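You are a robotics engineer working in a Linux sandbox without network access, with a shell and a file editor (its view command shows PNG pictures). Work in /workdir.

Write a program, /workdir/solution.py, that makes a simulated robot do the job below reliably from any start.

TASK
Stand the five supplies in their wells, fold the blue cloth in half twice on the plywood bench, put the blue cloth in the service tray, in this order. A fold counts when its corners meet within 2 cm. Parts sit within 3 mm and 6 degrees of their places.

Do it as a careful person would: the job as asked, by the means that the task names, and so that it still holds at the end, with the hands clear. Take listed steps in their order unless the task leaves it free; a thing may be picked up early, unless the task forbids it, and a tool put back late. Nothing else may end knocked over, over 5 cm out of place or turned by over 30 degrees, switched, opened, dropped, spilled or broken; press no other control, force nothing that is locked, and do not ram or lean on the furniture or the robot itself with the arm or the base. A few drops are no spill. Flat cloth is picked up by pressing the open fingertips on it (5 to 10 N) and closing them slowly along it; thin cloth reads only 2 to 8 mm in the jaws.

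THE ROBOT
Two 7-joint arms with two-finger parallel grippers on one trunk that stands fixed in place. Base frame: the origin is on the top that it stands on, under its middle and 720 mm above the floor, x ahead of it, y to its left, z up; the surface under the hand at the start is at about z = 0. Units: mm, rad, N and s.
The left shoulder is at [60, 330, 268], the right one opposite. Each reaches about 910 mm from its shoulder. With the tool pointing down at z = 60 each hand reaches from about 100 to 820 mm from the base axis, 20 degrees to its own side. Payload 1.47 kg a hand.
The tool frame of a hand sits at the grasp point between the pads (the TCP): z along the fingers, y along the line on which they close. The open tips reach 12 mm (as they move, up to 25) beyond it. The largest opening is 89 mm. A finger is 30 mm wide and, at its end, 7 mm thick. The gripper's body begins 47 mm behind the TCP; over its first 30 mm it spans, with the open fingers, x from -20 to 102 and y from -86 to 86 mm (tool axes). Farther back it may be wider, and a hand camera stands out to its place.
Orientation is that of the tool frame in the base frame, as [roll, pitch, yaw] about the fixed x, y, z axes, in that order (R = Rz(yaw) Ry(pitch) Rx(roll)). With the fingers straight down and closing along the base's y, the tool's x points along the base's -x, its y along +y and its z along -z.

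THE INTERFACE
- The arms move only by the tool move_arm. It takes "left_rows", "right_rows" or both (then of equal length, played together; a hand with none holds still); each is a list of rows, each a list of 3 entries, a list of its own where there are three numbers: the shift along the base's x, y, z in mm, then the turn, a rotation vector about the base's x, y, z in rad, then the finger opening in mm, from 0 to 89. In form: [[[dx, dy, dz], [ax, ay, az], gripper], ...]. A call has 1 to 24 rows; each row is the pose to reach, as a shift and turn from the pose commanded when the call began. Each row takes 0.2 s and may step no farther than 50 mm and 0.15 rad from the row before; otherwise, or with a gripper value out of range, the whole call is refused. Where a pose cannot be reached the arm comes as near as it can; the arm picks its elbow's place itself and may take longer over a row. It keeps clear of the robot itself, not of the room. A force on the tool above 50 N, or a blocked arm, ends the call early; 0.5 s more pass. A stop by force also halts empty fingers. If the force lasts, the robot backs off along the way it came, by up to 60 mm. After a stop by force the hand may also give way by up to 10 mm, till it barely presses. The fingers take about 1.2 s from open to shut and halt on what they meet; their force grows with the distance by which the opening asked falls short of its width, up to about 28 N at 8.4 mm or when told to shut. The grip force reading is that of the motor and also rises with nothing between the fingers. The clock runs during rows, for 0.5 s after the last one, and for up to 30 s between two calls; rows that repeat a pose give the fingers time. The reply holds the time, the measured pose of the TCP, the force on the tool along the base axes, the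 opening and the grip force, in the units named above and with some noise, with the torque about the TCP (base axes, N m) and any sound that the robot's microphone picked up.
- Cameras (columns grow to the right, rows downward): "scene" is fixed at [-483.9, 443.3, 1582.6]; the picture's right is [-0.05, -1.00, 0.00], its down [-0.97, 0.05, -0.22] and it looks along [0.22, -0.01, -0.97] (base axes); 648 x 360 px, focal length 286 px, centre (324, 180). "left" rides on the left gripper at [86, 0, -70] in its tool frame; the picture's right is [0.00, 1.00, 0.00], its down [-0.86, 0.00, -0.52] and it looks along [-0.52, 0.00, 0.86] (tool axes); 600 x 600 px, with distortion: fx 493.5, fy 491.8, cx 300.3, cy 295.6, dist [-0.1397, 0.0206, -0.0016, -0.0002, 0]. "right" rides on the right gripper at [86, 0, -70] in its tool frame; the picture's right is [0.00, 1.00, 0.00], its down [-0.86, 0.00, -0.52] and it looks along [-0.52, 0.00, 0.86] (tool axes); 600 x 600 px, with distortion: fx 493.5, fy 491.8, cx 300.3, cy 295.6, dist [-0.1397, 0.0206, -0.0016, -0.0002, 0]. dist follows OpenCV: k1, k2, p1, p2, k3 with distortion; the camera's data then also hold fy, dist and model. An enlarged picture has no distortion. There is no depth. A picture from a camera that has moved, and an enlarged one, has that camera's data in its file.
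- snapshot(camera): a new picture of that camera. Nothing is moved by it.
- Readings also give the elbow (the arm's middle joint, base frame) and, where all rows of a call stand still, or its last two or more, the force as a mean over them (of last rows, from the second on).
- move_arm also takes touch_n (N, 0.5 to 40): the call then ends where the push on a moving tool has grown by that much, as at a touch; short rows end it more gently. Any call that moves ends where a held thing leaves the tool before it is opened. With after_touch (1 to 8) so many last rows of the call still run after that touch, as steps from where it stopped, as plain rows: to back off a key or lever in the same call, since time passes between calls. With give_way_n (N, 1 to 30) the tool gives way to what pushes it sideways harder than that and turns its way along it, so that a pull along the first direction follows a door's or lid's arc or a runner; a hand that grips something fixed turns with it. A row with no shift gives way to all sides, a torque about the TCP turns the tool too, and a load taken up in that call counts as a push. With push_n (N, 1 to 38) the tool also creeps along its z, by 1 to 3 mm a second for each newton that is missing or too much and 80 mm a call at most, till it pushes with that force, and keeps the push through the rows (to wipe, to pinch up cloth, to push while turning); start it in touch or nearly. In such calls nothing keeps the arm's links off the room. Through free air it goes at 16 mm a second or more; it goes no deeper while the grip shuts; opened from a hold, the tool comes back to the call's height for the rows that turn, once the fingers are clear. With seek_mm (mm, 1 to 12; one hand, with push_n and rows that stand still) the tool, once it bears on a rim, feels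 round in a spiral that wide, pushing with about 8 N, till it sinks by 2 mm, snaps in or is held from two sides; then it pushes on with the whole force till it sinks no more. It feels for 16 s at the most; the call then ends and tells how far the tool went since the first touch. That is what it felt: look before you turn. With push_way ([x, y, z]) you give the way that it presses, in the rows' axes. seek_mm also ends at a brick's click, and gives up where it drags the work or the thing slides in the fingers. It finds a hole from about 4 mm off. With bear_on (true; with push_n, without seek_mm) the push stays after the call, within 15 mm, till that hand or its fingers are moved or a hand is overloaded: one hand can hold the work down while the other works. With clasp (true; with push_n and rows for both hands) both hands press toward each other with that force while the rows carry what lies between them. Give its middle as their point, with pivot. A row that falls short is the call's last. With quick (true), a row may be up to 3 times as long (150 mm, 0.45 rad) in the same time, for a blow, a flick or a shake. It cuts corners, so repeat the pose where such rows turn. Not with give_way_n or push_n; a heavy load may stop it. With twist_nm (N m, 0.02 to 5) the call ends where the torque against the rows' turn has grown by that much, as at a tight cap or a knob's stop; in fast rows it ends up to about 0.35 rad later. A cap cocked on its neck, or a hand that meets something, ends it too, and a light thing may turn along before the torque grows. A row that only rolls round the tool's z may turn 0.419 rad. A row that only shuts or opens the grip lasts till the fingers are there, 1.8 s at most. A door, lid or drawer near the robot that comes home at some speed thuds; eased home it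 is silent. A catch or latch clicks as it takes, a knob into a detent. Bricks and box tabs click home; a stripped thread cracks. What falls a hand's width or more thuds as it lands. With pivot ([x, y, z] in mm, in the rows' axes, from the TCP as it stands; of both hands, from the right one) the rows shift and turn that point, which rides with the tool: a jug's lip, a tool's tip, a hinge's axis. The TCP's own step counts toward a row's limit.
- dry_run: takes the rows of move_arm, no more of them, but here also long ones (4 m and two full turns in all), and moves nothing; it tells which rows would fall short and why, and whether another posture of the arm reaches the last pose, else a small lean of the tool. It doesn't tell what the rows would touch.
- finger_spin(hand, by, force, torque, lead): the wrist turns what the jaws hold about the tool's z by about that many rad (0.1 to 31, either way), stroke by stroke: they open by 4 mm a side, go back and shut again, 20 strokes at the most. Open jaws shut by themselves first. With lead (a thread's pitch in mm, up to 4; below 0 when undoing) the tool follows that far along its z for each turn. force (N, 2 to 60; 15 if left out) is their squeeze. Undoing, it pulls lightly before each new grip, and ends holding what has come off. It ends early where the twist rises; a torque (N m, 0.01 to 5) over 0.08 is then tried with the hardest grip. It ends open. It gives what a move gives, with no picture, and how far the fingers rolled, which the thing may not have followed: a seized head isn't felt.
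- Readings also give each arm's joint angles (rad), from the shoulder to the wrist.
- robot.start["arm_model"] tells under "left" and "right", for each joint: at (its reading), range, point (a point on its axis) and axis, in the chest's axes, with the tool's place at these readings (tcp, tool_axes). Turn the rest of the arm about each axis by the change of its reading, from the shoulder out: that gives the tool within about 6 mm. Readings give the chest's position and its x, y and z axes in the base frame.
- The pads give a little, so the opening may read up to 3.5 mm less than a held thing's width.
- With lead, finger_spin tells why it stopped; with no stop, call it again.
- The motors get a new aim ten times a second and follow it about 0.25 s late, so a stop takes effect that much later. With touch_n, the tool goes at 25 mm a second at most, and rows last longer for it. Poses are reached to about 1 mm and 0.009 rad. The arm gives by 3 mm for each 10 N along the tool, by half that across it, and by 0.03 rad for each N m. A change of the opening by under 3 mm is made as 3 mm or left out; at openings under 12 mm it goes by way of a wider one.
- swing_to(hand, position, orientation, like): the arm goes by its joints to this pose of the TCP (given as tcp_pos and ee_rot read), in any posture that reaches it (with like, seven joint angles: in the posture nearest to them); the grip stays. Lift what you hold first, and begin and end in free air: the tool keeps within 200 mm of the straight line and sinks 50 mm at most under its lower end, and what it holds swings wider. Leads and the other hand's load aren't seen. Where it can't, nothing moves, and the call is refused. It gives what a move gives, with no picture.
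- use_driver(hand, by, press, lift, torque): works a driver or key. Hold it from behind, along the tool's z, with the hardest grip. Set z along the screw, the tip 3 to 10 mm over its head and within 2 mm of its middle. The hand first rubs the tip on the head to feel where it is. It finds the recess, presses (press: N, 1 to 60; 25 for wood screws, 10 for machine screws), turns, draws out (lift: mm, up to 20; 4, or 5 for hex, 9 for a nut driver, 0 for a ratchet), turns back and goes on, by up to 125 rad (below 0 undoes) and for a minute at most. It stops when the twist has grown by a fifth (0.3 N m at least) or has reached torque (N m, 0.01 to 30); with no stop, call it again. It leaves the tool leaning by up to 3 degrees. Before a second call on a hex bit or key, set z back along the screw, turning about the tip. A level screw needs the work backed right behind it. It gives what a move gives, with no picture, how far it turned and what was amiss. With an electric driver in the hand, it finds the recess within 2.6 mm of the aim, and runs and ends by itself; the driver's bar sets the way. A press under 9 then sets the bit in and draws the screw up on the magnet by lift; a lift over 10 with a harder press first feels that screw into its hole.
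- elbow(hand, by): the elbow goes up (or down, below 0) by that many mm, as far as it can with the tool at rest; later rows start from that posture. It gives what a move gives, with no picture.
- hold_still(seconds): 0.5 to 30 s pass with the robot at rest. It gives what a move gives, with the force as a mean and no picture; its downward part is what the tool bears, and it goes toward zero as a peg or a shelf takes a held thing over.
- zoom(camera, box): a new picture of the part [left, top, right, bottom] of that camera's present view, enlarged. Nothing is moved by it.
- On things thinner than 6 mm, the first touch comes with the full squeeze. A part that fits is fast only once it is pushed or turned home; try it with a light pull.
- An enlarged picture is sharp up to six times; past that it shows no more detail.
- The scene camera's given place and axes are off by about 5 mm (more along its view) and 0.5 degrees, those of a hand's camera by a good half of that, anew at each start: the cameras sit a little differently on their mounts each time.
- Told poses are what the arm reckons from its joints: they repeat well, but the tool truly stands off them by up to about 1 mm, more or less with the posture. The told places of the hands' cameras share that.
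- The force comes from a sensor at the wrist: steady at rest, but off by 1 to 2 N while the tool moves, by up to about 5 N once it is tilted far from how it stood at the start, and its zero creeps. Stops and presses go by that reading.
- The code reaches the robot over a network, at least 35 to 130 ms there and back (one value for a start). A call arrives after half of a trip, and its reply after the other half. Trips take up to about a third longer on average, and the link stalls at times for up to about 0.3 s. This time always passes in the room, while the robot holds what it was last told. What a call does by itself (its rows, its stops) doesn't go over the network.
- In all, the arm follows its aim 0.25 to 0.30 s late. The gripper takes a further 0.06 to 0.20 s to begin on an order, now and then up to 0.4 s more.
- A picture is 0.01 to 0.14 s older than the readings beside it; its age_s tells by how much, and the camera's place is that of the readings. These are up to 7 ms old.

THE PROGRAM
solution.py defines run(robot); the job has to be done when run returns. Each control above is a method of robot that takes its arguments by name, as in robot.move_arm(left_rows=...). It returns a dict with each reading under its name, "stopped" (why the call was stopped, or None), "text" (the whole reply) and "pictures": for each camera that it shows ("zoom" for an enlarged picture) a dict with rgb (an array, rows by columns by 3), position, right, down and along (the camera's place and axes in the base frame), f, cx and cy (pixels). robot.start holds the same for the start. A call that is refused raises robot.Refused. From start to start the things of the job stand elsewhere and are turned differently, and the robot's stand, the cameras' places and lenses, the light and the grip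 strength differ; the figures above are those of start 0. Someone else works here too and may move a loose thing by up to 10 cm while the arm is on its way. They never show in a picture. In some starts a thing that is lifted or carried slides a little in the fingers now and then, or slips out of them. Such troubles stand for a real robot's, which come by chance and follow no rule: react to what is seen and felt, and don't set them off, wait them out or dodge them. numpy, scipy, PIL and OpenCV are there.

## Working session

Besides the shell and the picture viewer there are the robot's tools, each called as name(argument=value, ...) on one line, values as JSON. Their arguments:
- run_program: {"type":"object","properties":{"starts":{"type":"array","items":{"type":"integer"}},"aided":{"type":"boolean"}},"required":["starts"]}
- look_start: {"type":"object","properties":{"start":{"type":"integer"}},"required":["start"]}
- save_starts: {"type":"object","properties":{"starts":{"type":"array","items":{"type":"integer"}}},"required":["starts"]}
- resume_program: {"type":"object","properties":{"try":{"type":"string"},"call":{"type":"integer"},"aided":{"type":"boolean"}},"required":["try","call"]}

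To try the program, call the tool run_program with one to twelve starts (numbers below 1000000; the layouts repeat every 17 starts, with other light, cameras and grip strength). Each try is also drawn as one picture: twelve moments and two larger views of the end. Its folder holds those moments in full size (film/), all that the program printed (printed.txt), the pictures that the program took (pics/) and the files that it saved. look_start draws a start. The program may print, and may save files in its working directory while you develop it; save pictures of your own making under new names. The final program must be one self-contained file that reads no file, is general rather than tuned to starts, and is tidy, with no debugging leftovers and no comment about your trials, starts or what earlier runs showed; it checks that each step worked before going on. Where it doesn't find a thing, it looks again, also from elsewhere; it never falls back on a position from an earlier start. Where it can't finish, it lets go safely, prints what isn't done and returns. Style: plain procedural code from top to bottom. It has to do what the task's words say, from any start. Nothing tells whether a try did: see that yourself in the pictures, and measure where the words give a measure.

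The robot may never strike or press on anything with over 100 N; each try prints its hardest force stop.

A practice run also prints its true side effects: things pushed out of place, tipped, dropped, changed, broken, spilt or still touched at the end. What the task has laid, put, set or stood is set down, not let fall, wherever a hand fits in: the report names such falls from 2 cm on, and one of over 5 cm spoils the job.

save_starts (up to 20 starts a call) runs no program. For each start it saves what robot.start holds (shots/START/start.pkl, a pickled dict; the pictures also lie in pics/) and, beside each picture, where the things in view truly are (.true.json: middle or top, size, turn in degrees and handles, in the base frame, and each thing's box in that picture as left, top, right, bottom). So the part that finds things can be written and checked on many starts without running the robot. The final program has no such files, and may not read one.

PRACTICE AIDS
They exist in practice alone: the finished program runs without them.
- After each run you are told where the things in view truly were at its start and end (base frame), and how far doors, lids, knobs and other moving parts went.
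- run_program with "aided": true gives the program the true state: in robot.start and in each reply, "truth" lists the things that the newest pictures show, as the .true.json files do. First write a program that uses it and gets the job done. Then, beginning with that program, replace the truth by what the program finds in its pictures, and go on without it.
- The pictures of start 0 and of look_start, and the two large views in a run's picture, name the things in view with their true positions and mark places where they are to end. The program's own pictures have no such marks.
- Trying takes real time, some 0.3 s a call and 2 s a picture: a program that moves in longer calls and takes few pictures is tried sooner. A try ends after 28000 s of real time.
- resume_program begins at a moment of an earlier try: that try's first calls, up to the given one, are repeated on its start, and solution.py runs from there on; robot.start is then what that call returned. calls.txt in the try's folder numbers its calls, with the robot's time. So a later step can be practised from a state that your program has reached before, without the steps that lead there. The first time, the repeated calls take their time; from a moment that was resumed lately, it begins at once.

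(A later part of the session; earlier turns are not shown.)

View /tmp/m.png

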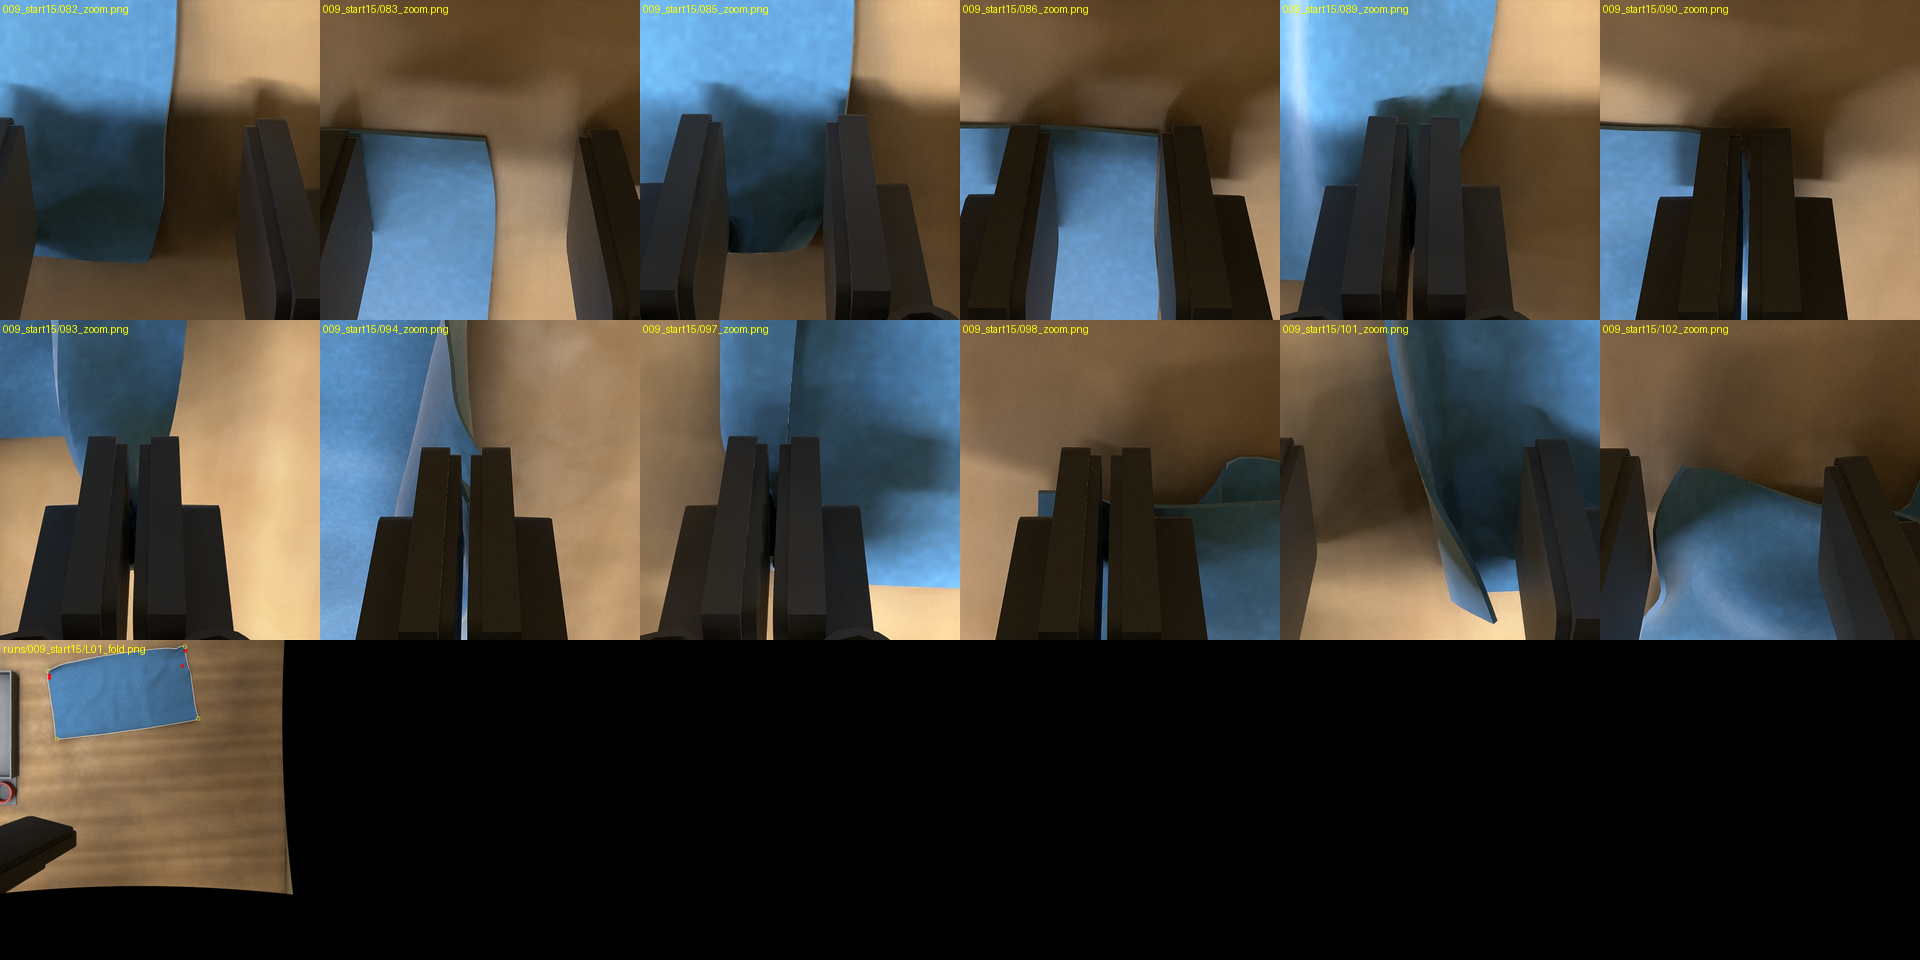

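```bash
cd /workdir && ls && ls dev runs && cat dev/lib1.py && cat dev/lib2.py
```

```text
dev
pics
runs
shots
solution.py
start0
summ.py
dev:
base0.py
exp.py
grid.py
kin.py
lib1.py
lib2.py
mont.py

runs:
002_start8
003_start8
004_start8
005_start1
005_start14
005_start2
005_start8
006_start14
006_start2
006_start8
007_start0
007_start1
007_start15
007_start2
007_start3
007_start8
008_start0
008_start1
008_start12
008_start15
008_start2
008_start3
008_start4
008_start8
009_start15
import numpy as np, cv2, time, pickle, json
from scipy.spatial.transform import Rotation as Rot
S={}
LOG=open('log.txt','a',buffering=1)
def note(*a): print(*a,file=LOG)
FLIP=np.diag([-1.,1,-1])
SHOULDER={'left':np.array([60.,330]),'right':np.array([60.,-330])}
def unit(v):
    v=np.asarray(v,float); return v/max(np.linalg.norm(v),1e-9)
def heading(v): return np.arctan2(v[1],v[0])
def way(a): return np.array([np.cos(a),np.sin(a)])
def matrix(p):
    return Rot.from_rotvec([p[4],-p[3],0]).as_matrix()@Rot.from_euler('z',p[5]).as_matrix()@FLIP
def unwrap(h,p):
    p=np.array(p,float); base=heading(p[:2]-SHOULDER[h])
    p[5]=base+(p[5]-base)%(2*np.pi); return p
def from_matrix(pos,R):
    z=R[:,2]; lean=unit(z[:2])*np.arccos(np.clip(-z[2],-1,1))
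    T=Rot.from_rotvec([lean[1],-lean[0],0]).as_matrix().T@R@FLIP
    return np.array([*pos,*lean,np.arctan2(T[1,0],T[0,0])])
def pose(h):
    r=S['r']; p=from_matrix(r[h+'_tcp_pos'],Rot.from_euler('xyz',r[h+'_ee_rot']).as_matrix())
    want=heading(p[:2]-SHOULDER[h])+np.pi+r[h+'_joint angles'][6]*(1 if h=='left' else -1)
    p[5]=want+(p[5]-want+np.pi)%(2*np.pi)-np.pi
    return p
def log(r,hs,tag=''):
    for h in hs:
        note(f"{r['time']:6.1f} {tag} {h} {r[h+'_tcp_pos']} F{r[h+'_wrist_force']} w{r[h+'_gripper_width']} g{r[h+'_gripper_force']} q{np.round(r[h+'_joint angles'],2).tolist()}")
    std=('time:','left_','right_','chest','left joints','right joints','stops so far')
    for l in r['text'].split('\n'):
        if not l.startswith(std): note('    >>',l)
def move(paths,step=45.,turn=0.135,**kw):
    "paths: {hand:[pose7,...]} with pose7=(x,y,z,leanx,leany,yaw,grip)"
    way_={h:[np.array([*pose(h),S['grip'][h]])]+[np.array(p,float) for p in ps] for h,ps in paths.items()}
    rows={h:[] for h in paths}
    for i in range(len(next(iter(paths.values())))):
        n=1
        for h,w in way_.items():
            d=w[i+1]-w[i]; n=max(n,np.linalg.norm(d[:3])/step,(np.linalg.norm(d[3:5])+abs(d[5]))/turn)
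        n=int(np.ceil(n))
        for h,w in way_.items():
            rows[h]+=[w[i]+(w[i+1]-w[i])*k/n for k in range(1,n+1)]
    total=len(next(iter(rows.values()))); k=0
    while k<total:
        args={}; m=min(24,total-k)
        for h in paths:
            p0=pose(h); R0=matrix(p0)
            args[h+'_rows']=[[(p[:3]-p0[:3]).tolist(),Rot.from_matrix(matrix(p)@R0.T).as_rotvec().tolist(),float(np.clip(p[6],0,89))] for p in rows[h][k:k+m]]
            far=[i for i,r in enumerate(args[h+'_rows']) if np.linalg.norm(r[1])>2.4]
            if far: m=min(m,far[0])
        r=S['r']=S['robot'].move_arm(**{a:v[:m] for a,v in args.items()},**kw); k+=m
        for h in paths: S['grip'][h]=rows[h][k-1][6]
        log(r,paths)
        if r['stopped'] or 'short by' in r['text']: return False
    return True
def P(h,xy,z,yaw,lean=(0,0),grip=None):
    return np.array([*unwrap(h,[xy[0],xy[1],z,lean[0],lean[1],yaw]),S['grip'][h] if grip is None else grip])
def snap(c):
    r=S['robot'].snapshot(camera=c); S['truth']=r.get('truth')
    t=truth('blue cloth')
    if t: note('   cloth',t['own_corners'],t['lies_open'],t['top_z'])
    return r['pictures'][c]
def truth(name):
    for t in S['truth'] or []:
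        if t['name']==name and 'centre' in t: return t
def begin(robot):
    S.update(robot=robot,r=robot.start,truth=robot.start.get('truth'),grip={h:(89. if robot.start[h+'_gripper_width']>85 else 0. if robot.start[h+'_gripper_width']<10 else robot.start[h+'_gripper_width']) for h in SHOULDER})
CAM_AT=np.array([86,0,-70.]); CAM_TILT=np.radians(31.15)
def eye(h,cam,target,yaw,grip=None):
    "pose that puts the camera at cam looking at target"
    a=unit(np.array(target,float)-cam); d=np.array([*way(yaw),0]); d=unit(d-a*(d@a)); r=np.cross(d,a)
    c,s=np.cos(CAM_TILT),np.sin(CAM_TILT)
    R=np.array([r,d,a]).T@np.array([[0,1,0],[-c,0,-s],[-s,0,c]])
    p=from_matrix(np.array(cam,float)-R@CAM_AT,R)
    return P(h,p[:2],p[2],p[5],p[3:5],grip)
D=np.radians
U=way(D(-45));V=way(D(45))
def xy(u,v): return U*u+V*v
def uv(p): return np.array([np.asarray(p)[...,:2]@U,np.asarray(p)[...,:2]@V]).T
def project(pic,pts):
    d=np.asarray(pts,float)-pic['position']; z=d@pic['along']
    z=np.where(z>1,z,np.nan); x=d@pic['right']/z; y=d@pic['down']/z
    k1,k2,p1,p2,k3=pic.get('dist',np.zeros(5)); r2=x*x+y*y
    s=np.where(r2<1.3,1+r2*(k1+r2*(k2+r2*k3)),np.nan)
    return np.stack([pic['cx']+pic['f']*(x*s+2*p1*x*y+p2*(r2+2*x*x)),pic['cy']+pic.get('fy',pic['f'])*(y*s+p1*(r2+2*y*y)+2*p2*x*y)],-1)
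U0,V0,NU,NV=400,-350,760,760
def topview(pic,z=2.):
    uu,vv=np.meshgrid(U0+np.arange(NU),V0+np.arange(NV))
    pts=np.dstack([uu*U[0]+vv*V[0],uu*U[1]+vv*V[1],np.full(uu.shape,z)])
    px=np.nan_to_num(project(pic,pts),nan=-9).astype(np.float32)
    return cv2.remap(np.ascontiguousarray(pic['rgb']),px[...,0],px[...,1],cv2.INTER_LINEAR)
def cloth_mask(top):
    f=cv2.GaussianBlur(top.astype(np.float32),(0,0),0.8)
    r,g,b=f[...,0],f[...,1],f[...,2]
    blue=(b-r)/(b+r+12)
    core=((blue>0.1)&(g>r*1.1)&(b>25)).astype(np.uint8)
    core[:,:int(S['edge']-U0+2)]=0
    core=cv2.morphologyEx(core,cv2.MORPH_OPEN,np.ones((3,3),np.uint8))
    disc=lambda n: cv2.getStructuringElement(cv2.MORPH_ELLIPSE,(n,n))
    m=(cv2.dilate(core,disc(5))|cv2.morphologyEx(core,cv2.MORPH_CLOSE,disc(25)))&(blue>-0.1)
    n,lab=cv2.connectedComponents(m)
    if n<2: return None
    k=1+np.argmax(np.bincount(lab.ravel(),(core*blue**2).ravel(),minlength=n)[1:])
    c=max(cv2.findContours((lab==k).astype(np.uint8),cv2.RETR_EXTERNAL,cv2.CHAIN_APPROX_NONE)[0],key=len)
    m=np.zeros_like(m); cv2.drawContours(m,[c],-1,1,-1)
    return m,c[:,0]
def tips(m,c,rad=28):
    yy,xx=np.mgrid[-rad:rad+1,-rad:rad+1].astype(np.float32); disc=(xx*xx+yy*yy<=rad*rad).astype(np.float32)
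    f=m.astype(np.float32)
    cov,mx,my=[cv2.filter2D(f,-1,k,borderType=cv2.BORDER_CONSTANT)[c[:,1],c[:,0]] for k in (disc/disc.sum(),disc*xx,disc*yy)]
    out=[]
    for i in np.argsort(cov):
        if cov[i]>0.43: break
        p=c[i]+[U0,V0]
        if all(np.linalg.norm(p-q[0])>25 for q in out): out.append((p.astype(float),unit([mx[i],my[i]]),float(cov[i])))
    return out
def wrist_dist(h,p):
    z=matrix(p)[:,2]; d=p[:3]-247*z-np.array([*SHOULDER[h],268]); a=unit(np.array([*(p[:2]-SHOULDER[h]),0]))
    n=unit(np.cross(np.cross(z,a),z)) if z[2]<-0.05 else np.array([0,0,1.])
    return np.linalg.norm(d-76*n)
def R(h,q,z,yaw,grip=None,along=None,least=0,far=622):
    "pose at bench point q with the least lean that reaches it"
    p=xy(*q); along=unit(p-SHOULDER[h]) if along is None else along
    for a in np.arange(least,80,2.5):
        w=P(h,p,z,yaw,along*D(a),grip)
        if wrist_dist(h,w)<far: break
    return w
def tipz(w):
    a=np.linalg.norm(w[3:5]); return 24.5*np.cos(a)+10*np.sin(a)
def pinch_pose(h,q,across,grip=40,least=0):
    "tips at bench point q, closing along bench direction across"
    p=xy(*q); c=xy(*across); side=np.array([-c[1],c[0]])
    if side@(p-SHOULDER[h])<0: side=-side
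    w=R(h,q,25,heading(-side),grip,side,least,630)
    a=np.linalg.norm(w[3:5]); w[2]=tipz(w); w[:2]-=side*(24.5*np.sin(a)-min(10,a*60)*np.cos(a))
    return w
def up(w,dz,grip=None):
    w=w.copy(); w[2]+=dz
    if grip is not None: w[6]=grip
    return w
def fast(paths): return move(paths,step=120,turn=0.38,quick=True)
def raw(rows,**kw):
    r=S['r']=S['robot'].move_arm(**{h+'_rows':[[[float(x) for x in a],[0.,0.,0.],float(g)] for a,g in v] for h,v in rows.items()},**kw)
    for h,v in rows.items(): S['grip'][h]=v[-1][1]
    log(r,rows,'raw'); return r
def pinch(ws,hover=60):
    fast({h:[up(w,hover)] for h,w in ws.items()})
    move({h:[up(w,7)] for h,w in ws.items()},step=20)
    g=next(iter(ws.values()))[6]
    r=raw({h:[((0,0,0),x) for x in [g,g,g,*np.linspace(g,0,7)[1:],0]] for h in ws},push_n=6)
    return r
def look(name,cq=(700,120)):
    c=xy(*cq); fast({'right':[eye('right',np.array([*c,590]),[*c,0],heading(-U),89)]})
    pic=snap('right'); top=topview(pic); res=cloth_mask(top)
    S['n']=S.get('n',0)+1
    t=truth('blue cloth'); tp=tips(*res) if res else []
    pickle.dump(dict(pic=pic,truth=t,edge=S['edge'],left=pose('left')),open(f"L{S['n']:02d}_{name}.pkl",'wb'))
    im=np.ascontiguousarray(top[...,::-1]).copy()
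    if res: cv2.drawContours(im,[res[1][:,None]],-1,(255,255,255),1)
    for p,d,c in tp: cv2.circle(im,tuple(int(x) for x in p-[U0,V0]),5,(0,255,255),1)
    if t:
        for k in t['own_corners']: cv2.circle(im,tuple(int(x) for x in uv(np.array(k))-[U0,V0]),4,(0,0,255),-1)
    cv2.imwrite(f"L{S['n']:02d}_{name}.png",im[::-1])
    note('look',name,'area',res[0].sum() if res else None,[(p.tolist(),round(c,2)) for p,d,c in tp])
    return res,tp
def release(*hs,rise=120):
    w={h:np.array([*pose(h),40]) for h in hs}; move({h:[w[h]]*3 for h in hs}); move({h:[up(w[h],rise)] for h in hs})
```

```bash
cd /workdir && cat dev/exp.py && echo ------- && cat dev/kin.py && echo ------ && cat summ.py && python summ.py
```

```text
def zoomed(h,box=(180,260,420,500)):
    S['robot'].zoom(camera=h,box=list(box))
def corners():
    C=uv(np.array(truth('blue cloth')['own_corners'])); z=np.array(truth('blue cloth')['own_corners'])[:,2]
    return C,z
def run(robot):
    begin(robot); S['edge']=442
    C,z=corners()
    FL,FR,BR,BL=C
    ev=unit(FL-BL+FR-BR); eu=np.array([ev[1],-ev[0]])
    deep=2; side=11
    ws={'left':pinch_pose('left',BL+ev*deep+eu*side,ev,least=15),'right':pinch_pose('right',BR+ev*deep-eu*side,ev)}
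    fast({'right':[up(ws['right'],200)]})
    fast({h:[up(w,60)] for h,w in ws.items()})
    move({h:[up(w,7)] for h,w in ws.items()},step=20)
    raw({h:[((0,0,0),40)]*4 for h in ws},push_n=6)
    for h in ws: zoomed(h)
    raw({h:[((0,0,0),x) for x in (36,32,28,24,20)] for h in ws},push_n=6)
    for h in ws: zoomed(h)
    raw({h:[((0,0,0),x) for x in (16,12,8,0,0)] for h in ws},push_n=6)
    for h in ws: zoomed(h)
    snap('scene')
    path={h:[] for h in ws}
    for t in np.linspace(0,1,9)[1:]:
        for h,a,b,s in (('left',BL,FL,1),('right',BR,FR,-1)):
            q=a+ev*10+(b-a-ev*20)*(1-np.cos(np.pi*t))/2+eu*s*side
            path[h].append(R(h,q,30+110*np.sin(np.pi*t),ws[h][5],0,least=15*(h=='left')))
    move({h:p[:3] for h,p in path.items()},step=30)
    for h in ws: zoomed(h)
    snap('scene')
    move({h:p[3:] for h,p in path.items()},step=30)
    for h in ws: zoomed(h)
    snap('scene')
    w={h:np.array([*pose(h),40]) for h in ws}; move({h:[w[h]]*3 for h in ws})
    for h in ws: zoomed(h)
    move({h:[up(w[h],120)] for h in ws})
    fast({'left':[P('left',xy(200,380),330,heading(-U),U*D(20),40)]})
    look('fold',(700,200))
-------
import numpy as np, pickle
from scipy.spatial.transform import Rotation as Rot
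M=pickle.load(open('/workdir/shots/0/start.pkl','rb'))['arm_model']
CH=np.array([0,0,268.])
def fk(h,q):
    m=M[h]; R=np.eye(3); t=np.zeros(3); P=[];A=[]
    for p,a,q0,qi in zip(m['point'],m['axis'],m['at'],q):
        p=np.array(p);a=np.array(a)/np.linalg.norm(a)
        P.append(R@p+t+CH);A.append(R@a)
        Ri=Rot.from_rotvec(a*(qi-q0)).as_matrix()
        t=t+R@(p-Ri@p); R=R@Ri
    return R@np.array(m['tcp'])+t+CH,R@np.array(m['tool_axes']).T,np.array(P),np.array(A)
if __name__=='__main__':
    np.set_printoptions(precision=2,suppress=True)
    for h in M:
        print(h); [print(x) for x in fk(h,np.zeros(7))]
    print(fk('left',[1.92, -0.229, -0.937, 2.262, -0.295, 0.134, -3.058])[:2])
------
import json,pickle,sys
for s in range(17):
    st=pickle.load(open(f'shots/{s}/start.pkl','rb'))
    print('---',s,st['left_tcp_pos'],st['left_ee_rot'],st['right_tcp_pos'],st['right_ee_rot'],st['chest position'], st['pictures']['scene']['position'], st['pictures']['scene']['f'])
    seen={}
    for c in ['scene','left','right']:
        for t in json.load(open(f'shots/{s}/pics/000_{c}.true.json'))['things']:
            t.pop('box',None)
            seen[json.dumps(t)]=t
    for t in seen.values():
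        if t['name']=='blue cloth': print('  cloth',t['centre'],t['top_z'],t['lies_open'])
        else: print('  ',t['name'],t.get('centre',t.get('top')),t.get('size'),t.get('yaw'),t.get('tilt'))
--- 0 [390.7, -30.9, 303.8] [3.141, 0.0, 3.141] [355.7, -533.0, 348.3] [-3.141, 0.0, -3.141] [-0.2, 0.1, 267.8] [-483.9  443.3 1582.6] 286.2
   contact spray can [162.0, -55.0, 62.0] [38.0, 38.0, 100.0] 104.0 0
   flux bottle [249.0, 13.0, 47.0] [32.0, 32.0, 70.0] -58.0 0
   solder tube [131.0, 18.0, 47.0] [24.0, 24.0, 70.0] -116.0 0
   paste jar [175.0, 136.0, 36.0] [44.0, 44.0, 48.0] -151.0 0
  cloth [616.0, -557.0, 20.0] 63.0 0.24
   plywood bench [134.0, -219.0, 0.0] [1740.0, 840.0] 135.0 None
   service tray [370.0, -153.0, 4.0] [236.0, 236.0] 135.0 None
   service tray [346.0, -177.0, 15.0] [244.0, 312.0, 30.0] 135.0 0
   supplies mat [203.0, 25.0, 6.0] [200.0, 200.0, 12.0] 136.0 0
--- 1 [463.1, -0.9, 242.9] [-3.141, 0.0, -3.141] [376.1, -378.4, 302.2] [-3.142, 0.0, 3.142] [0.2, 0.2, 268.0] [ 342.7   -2.1 1526.7] 265.3
   contact spray can [99.0, 173.0, 62.0] [38.0, 38.0, 100.0] 23.0 0
   flux bottle [139.0, 110.0, 47.0] [32.0, 32.0, 70.0] 151.0 0
   glue tube [10.0, 170.0, 10.0] [20.0, 20.0, 60.0] 43.0 90
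   paste jar [194.0, 144.0, 36.0] [44.0, 44.0, 48.0] -33.0 0
  cloth [483.0, -496.0, 21.0] 60.0 0.22
   plywood bench [64.0, -148.0, 0.0] [1740.0, 840.0] 135.0 None
   service tray [300.0, -82.0, 4.0] [236.0, 236.0] 135.0 None
   service tray [276.0, -106.0, 15.0] [244.0, 312.0, 30.0] 135.0 0
   supplies mat [134.0, 106.0, 6.0] [200.0, 200.0, 12.0] 135.0 0
--- 2 [462.6, -24.1, 248.2] [-3.141, 0.002, 3.141] [474.7, -417.4, 314.2] [-3.141, 0.0, -3.14] [-0.0, -0.0, 267.9] [-129.5 -201.8 1570.5] 352.5
   contact spray can [147.0, -28.0, 62.0] [38.0, 38.0, 100.0] -109.0 0
   flux bottle [65.0, 171.0, 16.0] [32.0, 32.0, 70.0] 45.0 90
   solder tube [249.0, 184.0, 12.0] [24.0, 24.0, 70.0] -36.0 90
   glue tube [120.0, 214.0, 10.0] [20.0, 20.0, 60.0] 40.0 90
   paste jar [124.0, 49.0, 36.0] [44.0, 44.0, 48.0] 52.0 0
  cloth [532.0, -486.0, 24.0] 68.0 0.19
   plywood bench [99.0, -184.0, 0.0] [1740.0, 840.0] 135.0 None
   service tray [335.0, -117.0, 4.0] [236.0, 236.0] 135.0 None
   service tray [311.0, -141.0, 15.0] [244.0, 312.0, 30.0] 135.0 0
   supplies mat [170.0, 71.0, 6.0] [200.0, 200.0, 12.0] 135.0 0
--- 3 [390.4, -37.2, 337.2] [-3.14, 0.0, -3.142] [452.3, -440.0, 291.2] [3.141, 0.0, -3.142] [-0.0, 0.0, 267.9] [-408.9  370.6 1599.7] 242.8
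   contact spray can [182.0, -20.0, 62.0] [38.0, 38.0, 100.0] 41.0 0
   flux bottle [325.0, 113.0, 16.0] [32.0, 32.0, 70.0] 134.0 90
   paste jar [181.0, 157.0, 36.0] [44.0, 44.0, 48.0] 10.0 0
  cloth [650.0, -525.0, 22.0] 71.0 0.21
   plywood bench [134.0, -219.0, 0.0] [1740.0, 840.0] 135.0 None
   service tray [370.0, -153.0, 4.0] [236.0, 236.0] 135.0 None
   service tray [346.0, -177.0, 15.0] [244.0, 312.0, 30.0] 135.0 0
   supplies mat [184.0, 44.0, 6.0] [200.0, 200.0, 12.0] 134.0 0
--- 4 [462.1, -25.3, 320.1] [-3.141, 0.0, 3.141] [407.0, -495.3, 311.1] [3.142, 0.0, -3.138] [0.1, -0.1, 267.9] [ 539.   153.1 1519.7] 325.9
   contact spray can [235.0, 30.0, 62.0] [38.0, 38.0, 100.0] 41.0 0
   flux bottle [128.0, -6.0, 47.0] [32.0, 32.0, 70.0] 164.0 0
   solder tube [314.0, 61.0, 47.0] [24.0, 24.0, 70.0] -116.0 0
   glue tube [131.0, -85.0, 10.0] [20.0, 20.0, 60.0] 129.0 90
  cloth [640.0, -556.0, 21.0] 64.0 0.21
   plywood bench [134.0, -219.0, 0.0] [1740.0, 840.0] 135.0 None
   service tray [370.0, -153.0, 4.0] [236.0, 236.0] 135.0 None
   service tray [346.0, -177.0, 15.0] [244.0, 312.0, 30.0] 135.0 0
   supplies mat [176.0, 69.0, 6.0] [200.0, 200.0, 12.0] 131.0 0
--- 5 [462.8, 5.9, 325.5] [-3.142, 0.0, -3.141] [393.4, -448.6, 278.2] [3.141, 0.0, 3.14] [-0.1, 0.0, 268.1] [ 194.8  141.8 1598.3] 332.9
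   contact spray can [87.0, -57.0, 19.0] [38.0, 38.0, 100.0] 140.0 90
   flux bottle [132.0, 176.0, 47.0] [32.0, 32.0, 70.0] 153.0 0
   paste jar [249.0, 142.0, 36.0] [44.0, 44.0, 48.0] -78.0 0
  cloth [589.0, -484.0, 22.0] 64.0 0.23
   plywood bench [99.0, -184.0, 0.0] [1740.0, 840.0] 135.0 None
   service tray [335.0, -117.0, 4.0] [236.0, 236.0] 135.0 None
   service tray [311.0, -141.0, 15.0] [244.0, 312.0, 30.0] 135.0 0
   supplies mat [183.0, 85.0, 6.0] [200.0, 200.0, 12.0] 141.0 0
--- 6 [390.1, -36.0, 309.5] [-3.142, 0.0, -3.141] [412.1, -393.3, 287.1] [3.14, 0.0, 3.141] [0.1, 0.1, 267.9] [-101.8 -173.4 1593.7] 361.3
   contact spray can [184.0, 59.0, 62.0] [38.0, 38.0, 100.0] 41.0 0
   flux bottle [196.0, -39.0, 47.0] [32.0, 32.0, 70.0] -137.0 0
   solder tube [183.0, 159.0, 47.0] [24.0, 24.0, 70.0] -149.0 0
   glue tube [263.0, 112.0, 42.0] [20.0, 20.0, 60.0] -81.0 0
   paste jar [240.0, 6.0, 36.0] [44.0, 44.0, 48.0] -123.0 0
  cloth [583.0, -537.0, 22.0] 69.0 0.22
   service tray [370.0, -153.0, 4.0] [236.0, 236.0] 135.0 None
   service tray [346.0, -177.0, 15.0] [244.0, 312.0, 30.0] 135.0 0
   supplies mat [198.0, 42.0, 6.0] [200.0, 200.0, 12.0] 134.0 0
--- 7 [462.5, 18.8, 248.0] [-3.141, 0.0, 3.141] [303.6, -428.6, 253.4] [-3.141, 0.0, -3.142] [-0.1, -0.2, 268.1] [1442.1  836.7 1049.8] 412.9
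   contact spray can [141.0, -39.0, 62.0] [38.0, 38.0, 100.0] -34.0 0
   flux bottle [105.0, 116.0, 47.0] [32.0, 32.0, 70.0] -11.0 0
   solder tube [122.0, 40.0, 47.0] [24.0, 24.0, 70.0] 132.0 0
   glue tube [243.0, 185.0, 10.0] [20.0, 20.0, 60.0] -52.0 90
   paste jar [233.0, 48.0, 36.0] [44.0, 44.0, 48.0] 19.0 0
  cloth [528.0, -497.0, 20.0] 64.0 0.24
   plywood bench [99.0, -184.0, 0.0] [1740.0, 840.0] 135.0 None
   service tray [335.0, -117.0, 4.0] [236.0, 236.0] 135.0 None
   service tray [311.0, -141.0, 15.0] [244.0, 312.0, 30.0] 135.0 0
   supplies mat [163.0, 76.0, 6.0] [200.0, 200.0, 12.0] 132.0 0
--- 8 [386.3, -65.1, 346.2] [-3.141, -0.002, 3.142] [377.6, -547.5, 309.1] [-3.142, 0.0, -3.141] [0.1, 0.1, 268.0] [1028.8  679.  1106.4] 317.6
   contact spray can [76.0, 152.0, 19.0] [38.0, 38.0, 100.0] -132.0 90
   flux bottle [118.0, 45.0, 47.0] [32.0, 32.0, 70.0] 135.0 0
   solder tube [151.0, -103.0, 12.0] [24.0, 24.0, 70.0] 139.0 90
   glue tube [312.0, 3.0, 42.0] [20.0, 20.0, 60.0] -110.0 0
   paste jar [273.0, 175.0, 22.0] [44.0, 44.0, 48.0] -47.0 90
  cloth [590.0, -598.0, 21.0] 61.0 0.2
   plywood bench [134.0, -219.0, 0.0] [1740.0, 840.0] 135.0 None
   service tray [370.0, -153.0, 4.0] [236.0, 236.0] 135.0 None
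   service tray [346.0, -177.0, 15.0] [244.0, 312.0, 30.0] 135.0 0
   supplies mat [205.0, 35.0, 6.0] [200.0, 200.0, 12.0] 135.0 0
--- 9 [459.7, -53.1, 222.3] [-3.141, 0.0, 3.141] [416.1, -450.5, 272.1] [3.141, 0.0, 3.142] [0.1, 0.1, 267.9] [ -88.1 -378.6 1529.7] 356.1
   contact spray can [290.0, 58.0, 62.0] [38.0, 38.0, 100.0] -96.0 0
   flux bottle [159.0, -37.0, 47.0] [32.0, 32.0, 70.0] -71.0 0
   solder tube [236.0, 121.0, 47.0] [24.0, 24.0, 70.0] -118.0 0
   glue tube [118.0, 16.0, 42.0] [20.0, 20.0, 60.0] 119.0 0
   paste jar [198.0, 58.0, 36.0] [44.0, 44.0, 48.0] 125.0 0
  cloth [648.0, -522.0, 22.0] 63.0 0.21
   service tray [370.0, -153.0, 4.0] [236.0, 236.0] 135.0 None
   service tray [346.0, -177.0, 15.0] [244.0, 312.0, 30.0] 135.0 0
   supplies mat [203.0, 56.0, 6.0] [200.0, 200.0, 12.0] 124.0 0
--- 10 [461.4, -32.4, 288.7] [-3.142, -0.002, 3.142] [371.9, -432.3, 327.6] [3.142, 0.0, 3.139] [-0.1, -0.0, 267.8] [ 280.5   54.4 1590.5] 288.6
   contact spray can [208.0, 76.0, 62.0] [38.0, 38.0, 100.0] 38.0 0
   flux bottle [143.0, 117.0, 47.0] [32.0, 32.0, 70.0] -117.0 0
   solder tube [121.0, -48.0, 12.0] [24.0, 24.0, 70.0] 123.0 90
   paste jar [297.0, 72.0, 36.0] [44.0, 44.0, 48.0] -89.0 0
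  cloth [633.0, -511.0, 19.0] 65.0 0.27
   plywood bench [134.0, -219.0, 0.0] [1740.0, 840.0] 135.0 None
   service tray [370.0, -153.0, 4.0] [236.0, 236.0] 135.0 None
   service tray [346.0, -177.0, 15.0] [244.0, 312.0, 30.0] 135.0 0
   supplies mat [210.0, 62.0, 6.0] [200.0, 200.0, 12.0] 123.0 0
--- 11 [461.5, 34.3, 221.7] [-3.142, 0.0, -3.142] [400.5, -499.8, 284.0] [3.14, 0.0, 3.14] [-0.0, 0.1, 268.0] [ 275.7   41.4 1569. ] 251.5
   contact spray can [71.0, -66.0, 19.0] [38.0, 38.0, 100.0] -42.0 90
   paste jar [223.0, 145.0, 36.0] [44.0, 44.0, 48.0] 16.0 0
  cloth [559.0, -481.0, 20.0] 65.0 0.21
   plywood bench [99.0, -184.0, 0.0] [1740.0, 840.0] 135.0 None
   service tray [335.0, -117.0, 4.0] [236.0, 236.0] 135.0 None
   service tray [311.0, -141.0, 15.0] [244.0, 312.0, 30.0] 135.0 0
   supplies mat [145.0, 99.0, 6.0] [200.0, 200.0, 12.0] 138.0 0
--- 12 [388.9, -46.4, 306.7] [3.142, 0.0, 3.141] [435.3, -403.1, 314.6] [3.141, 0.0, -3.142] [0.0, 0.1, 267.8] [  72.2 -308.  1545.4] 215.4
   contact spray can [378.0, 98.0, 19.0] [38.0, 38.0, 100.0] 134.0 90
   solder tube [273.0, -32.0, 47.0] [24.0, 24.0, 70.0] 105.0 0
   paste jar [191.0, 27.0, 36.0] [44.0, 44.0, 48.0] -174.0 0
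  cloth [538.0, -599.0, 20.0] 61.0 0.24
   service tray [370.0, -153.0, 4.0] [236.0, 236.0] 135.0 None
   service tray [346.0, -177.0, 15.0] [244.0, 312.0, 30.0] 135.0 0
   supplies mat [211.0, 40.0, 6.0] [200.0, 200.0, 12.0] 134.0 0
--- 13 [462.3, 15.0, 327.9] [-3.142, 0.0, -3.141] [444.3, -476.0, 248.4] [-3.142, -0.002, 3.14] [0.0, -0.0, 268.0] [ 380.9  110.  1547.1] 355.2
   contact spray can [101.0, 124.0, 62.0] [38.0, 38.0, 100.0] 129.0 0
   flux bottle [318.0, 120.0, 16.0] [32.0, 32.0, 70.0] 134.0 90
   solder tube [179.0, -13.0, 47.0] [24.0, 24.0, 70.0] -146.0 0
   paste jar [223.0, 130.0, 36.0] [44.0, 44.0, 48.0] 120.0 0
  cloth [591.0, -548.0, 19.0] 60.0 0.23
   plywood bench [99.0, -184.0, 0.0] [1740.0, 840.0] 135.0 None
   service tray [335.0, -117.0, 4.0] [236.0, 236.0] 135.0 None
   service tray [311.0, -141.0, 15.0] [244.0, 312.0, 30.0] 135.0 0
   supplies mat [160.0, 68.0, 6.0] [200.0, 200.0, 12.0] 134.0 0
--- 14 [463.0, 2.1, 334.9] [3.141, 0.0, 3.141] [434.3, -421.1, 260.3] [3.14, 0.0, -3.138] [-0.1, -0.2, 268.2] [ 420.    50.6 1524.3] 316.5
   contact spray can [157.0, 104.0, 62.0] [38.0, 38.0, 100.0] -57.0 0
   flux bottle [98.0, 209.0, 16.0] [32.0, 32.0, 70.0] 49.0 90
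   solder tube [200.0, 25.0, 47.0] [24.0, 24.0, 70.0] -42.0 0
   glue tube [56.0, 154.0, 10.0] [20.0, 20.0, 60.0] -132.0 90
   paste jar [220.0, 148.0, 36.0] [44.0, 44.0, 48.0] 100.0 0
  cloth [617.0, -517.0, 19.0] 64.0 0.22
   plywood bench [99.0, -184.0, 0.0] [1740.0, 840.0] 135.0 None
   service tray [335.0, -117.0, 4.0] [236.0, 236.0] 135.0 None
   service tray [311.0, -141.0, 15.0] [244.0, 312.0, 30.0] 135.0 0
   supplies mat [169.0, 67.0, 6.0] [200.0, 200.0, 12.0] 139.0 0
--- 15 [457.2, 71.9, 249.8] [-3.142, 0.002, 3.141] [382.7, -315.5, 318.9] [3.141, 0.0, 3.14] [-0.1, -0.2, 268.0] [-423.9  311.9 1599.6] 343.0
   contact spray can [216.0, 65.0, 62.0] [38.0, 38.0, 100.0] -113.0 0
   flux bottle [114.0, 159.0, 47.0] [32.0, 32.0, 70.0] 14.0 0
   solder tube [125.0, 67.0, 47.0] [24.0, 24.0, 70.0] 105.0 0
   glue tube [171.0, 123.0, 42.0] [20.0, 20.0, 60.0] 141.0 0
   paste jar [237.0, 149.0, 36.0] [44.0, 44.0, 48.0] 62.0 0
  cloth [558.0, -431.0, 22.0] 67.0 0.2
   plywood bench [134.0, -149.0, 0.0] [1740.0, 840.0] 135.0 None
   service tray [371.0, -82.0, 4.0] [236.0, 236.0] 135.0 None
   service tray [346.0, -106.0, 15.0] [244.0, 312.0, 30.0] 135.0 0
   supplies mat [197.0, 119.0, 6.0] [200.0, 200.0, 12.0] 135.0 0
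--- 16 [504.3, -28.3, 280.0] [-3.142, 0.0, -3.14] [413.1, -489.7, 256.9] [3.141, 0.0, 3.142] [-0.2, 0.0, 268.0] [-398.2  267.3 1613.9] 331.3
   contact spray can [105.0, 81.0, 62.0] [38.0, 38.0, 100.0] 27.0 0
   flux bottle [42.0, 166.0, 16.0] [32.0, 32.0, 70.0] -135.0 90
   solder tube [160.0, 126.0, 47.0] [24.0, 24.0, 70.0] -121.0 0
   glue tube [288.0, 50.0, 42.0] [20.0, 20.0, 60.0] 33.0 0
   paste jar [122.0, -2.0, 36.0] [44.0, 44.0, 48.0] 180.0 0
  cloth [528.0, -562.0, 21.0] 63.0 0.21
   service tray [335.0, -117.0, 4.0] [236.0, 236.0] 135.0 None
   service tray [311.0, -141.0, 15.0] [244.0, 312.0, 30.0] 135.0 0
   supplies mat [170.0, 71.0, 6.0] [200.0, 200.0, 12.0] 135.0 0
```

```bash
cd /workdir && sed -n '/^def run/,$p' runs/008_start0/solution.py; echo; grep -n "^def " runs/008_start0/solution.py | tail -12; nproc; free -g; python -c "import cv2,scipy,numpy;print(cv2.__version__,scipy.__version__,numpy.__version__)"; cat shots/0/pics/000_scene.true.json | head -c 3000
```

```text
def run(robot):
    begin(robot)
    tray=uv(np.array(truth('service tray')['centre'])); S['edge']=tray[0]+122
    UL=max(S['edge']+70,530); VF=min(tray[1]+210,335)
    YL=heading(-U)
    parkL=P('left',xy(200,380),330,YL,U*D(20),40)
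    fast({'left':[parkL],'right':[P('right',(480,-450),330,D(90))]})
    res,tp=look('heap',(760,60))
    base=uv(SHOULDER['right']); A=np.array([UL,VF])
    p,d,c=min([t for t in tp if np.linalg.norm(t[0]-base)<690],key=lambda t:t[2])
    for it in range(3):
        note('pick',p,d,c)
        w=pinch_pose('right',p+d*8,d); pinch({'right':w},90)
        yaw=w[5]
        move({'right':[up(w,200,0),R('right',(UL+130,VF-490),505,yaw,0)]})
        move({'right':[R('right',(UL+5,VF-15),40,yaw,0),R('right',A,30,yaw,0)]},step=40)
        release('right')
        res,tp=look('cone',(UL+110,100))
        p,d,c=max(tp,key=lambda t:np.linalg.norm(t[0]-A))
        a,ad,ac=min(tp,key=lambda t:np.linalg.norm(t[0]-A)+t[2]*100)
        note('length',np.linalg.norm(p-a))
        if np.linalg.norm(p-a)>425: break
    fast({'right':[P('right',xy(780,0),330,YL,(0,0),40)]})
    w=pinch_pose('left',a+ad*10,(0,1),least=15); pinch({'left':w},90)
    A=a+ad*10
    for it in range(3):
        cand=[t for t in tp if 280<np.linalg.norm(t[0]-A)<365 and t[0][0]>S['edge']+35 and t[0][1]<VF-100]
        if not cand: break
        p,d,c=min(cand,key=lambda t:t[2]+abs(np.linalg.norm(t[0]-A)-315)/300)
        q=p+d*8; dist=np.linalg.norm(q-A)-15
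        note('pick',p,d,c,dist)
        w=pinch_pose('right',q,d); pinch({'right':w},90)
        a0=heading(q-A); yaw=w[5]; yr=P('right',xy(UL+280,100),0,YL)[5]
        Ls=[];Rs=[]
        for s,z in ((0,100),(0.33,240),(0.66,360),(1,410)):
            l=A+(np.array([UL,150])-A)*s; r=l+way(a0*(1-s))*(dist-25)
            Ls.append(R('left',l,z,YL,0,along=U,least=20+z/10)); Rs.append(R('right',r,z,yaw+(yr-yaw)*s,0))
        move({'left':Ls,'right':Rs})
        move({'right':[R('right',(UL+min(dist+40,370),150),410,yr,0)]},step=10,touch_n=2.5)
        got=uv(pose('right'))[0]-uv(pose('left'))[0]; note('stretch',dist,got); dist=got-8
        def pair(v,z,g=0): return {'left':R('left',(UL,v),z,YL,0,along=U,least=20+z/10),'right':R('right',(UL+dist+g,v),z,yr,0)}
        ps=[pair(VF-380,405),pair(VF-190,220),pair(VF-15,42),pair(VF,32)]
        move({h:[p[h] for p in ps[:1]] for h in ps[0]})
        move({h:[p[h] for p in ps[1:]] for h in ps[0]},step=40)
        release('right'); A=np.array([UL+8,VF])
        res,tp=look('pair%d'%it,(UL+140,120))
        if res[0].sum()>95000: break
    release('left'); fast({'left':[parkL]})
    look('end',(UL+140,120))
    print(truth('blue cloth')['lies_open'])

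107:def tips(m,c,rad=28):
117:def wrist_dist(h,p):
121:def R(h,q,z,yaw,grip=None,along=None,least=0,far=622):
128:def tipz(w):
130:def pinch_pose(h,q,across,grip=40,least=0):
137:def up(w,dz,grip=None):
141:def fast(paths): return move(paths,step=120,turn=0.38,quick=True)
142:def raw(rows,**kw):
146:def pinch(ws,hover=60):
152:def look(name,cq=(700,120)):
166:def release(*hs,rise=120):
168:def run(robot):
2
               total        used        free      shared  buff/cache   available
Mem:               3           0           3           0           0           3
Swap:              0           0           0
4.12.0 1.16.1 2.3.5
{"time_s": 0.0, "things": [{"name": "contact spray can", "centre": [162.0, -55.0, 62.0], "size": [38.0, 38.0, 100.0], "yaw": 104.0, "tilt": 0, "foot_top_z": [12.0, 112.0], "box": [402, 119, 413, 132]}, {"name": "flux bottle", "centre": [249.0, 13.0, 47.0], "size": [32.0, 32.0, 70.0], "yaw": -58.0, "tilt": 0, "foot_top_z": [12.0, 82.0], "box": [390, 109, 397, 119]}, {"name": "solder tube", "centre": [131.0, 18.0, 47.0], "size": [24.0, 24.0, 70.0], "yaw": -116.0, "tilt": 0, "foot_top_z": [12.0, 82.0], "box": [391, 128, 398, 137]}, {"name": "paste jar", "centre": [175.0, 136.0, 36.0], "size": [44.0, 44.0, 48.0], "yaw": -151.0, "tilt": 0, "foot_top_z": [12.0, 60.0], "box": [369, 122, 377, 132]}, {"name": "blue cloth", "centre": [616.0, -557.0, 20.0], "corners": [[537.0, -467.0, 13.0], [538.0, -608.0, 9.0], [680.0, -662.0, 4.0], [697.0, -531.0, 16.0]], "top_z": 63.0, "own_corners": [[680.0, -662.0, 4.0], [686.0, -559.0, 2.0], [576.0, -476.0, 1.0], [577.0, -641.0, 5.0]], "lies_open": 0.24, "box": [462, 44, 492, 72]}, {"name": "plywood bench", "top": [134.0, -219.0, 0.0], "size": [1740.0, 840.0], "yaw": 135.0}, {"name": "service tray", "top": [370.0, -153.0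, 4.0], "size": [236.0, 236.0], "yaw": 135.0}, {"name": "service tray", "centre": [346.0, -177.0, 15.0], "size": [244.0, 312.0, 30.0], "yaw": 135.0, "tilt": 0, "foot_top_z": [0.0, 30.0], "box": [389, 70, 454, 131]}, {"name": "supplies mat", "centre": [203.0, 25.0, 6.0], "size": [200.0, 200.0, 12.0], "yaw": 136.0, "tilt": 0, "foot_top_z": [0.0, 12.0], "box": [367, 102, 414, 146]}]}
```

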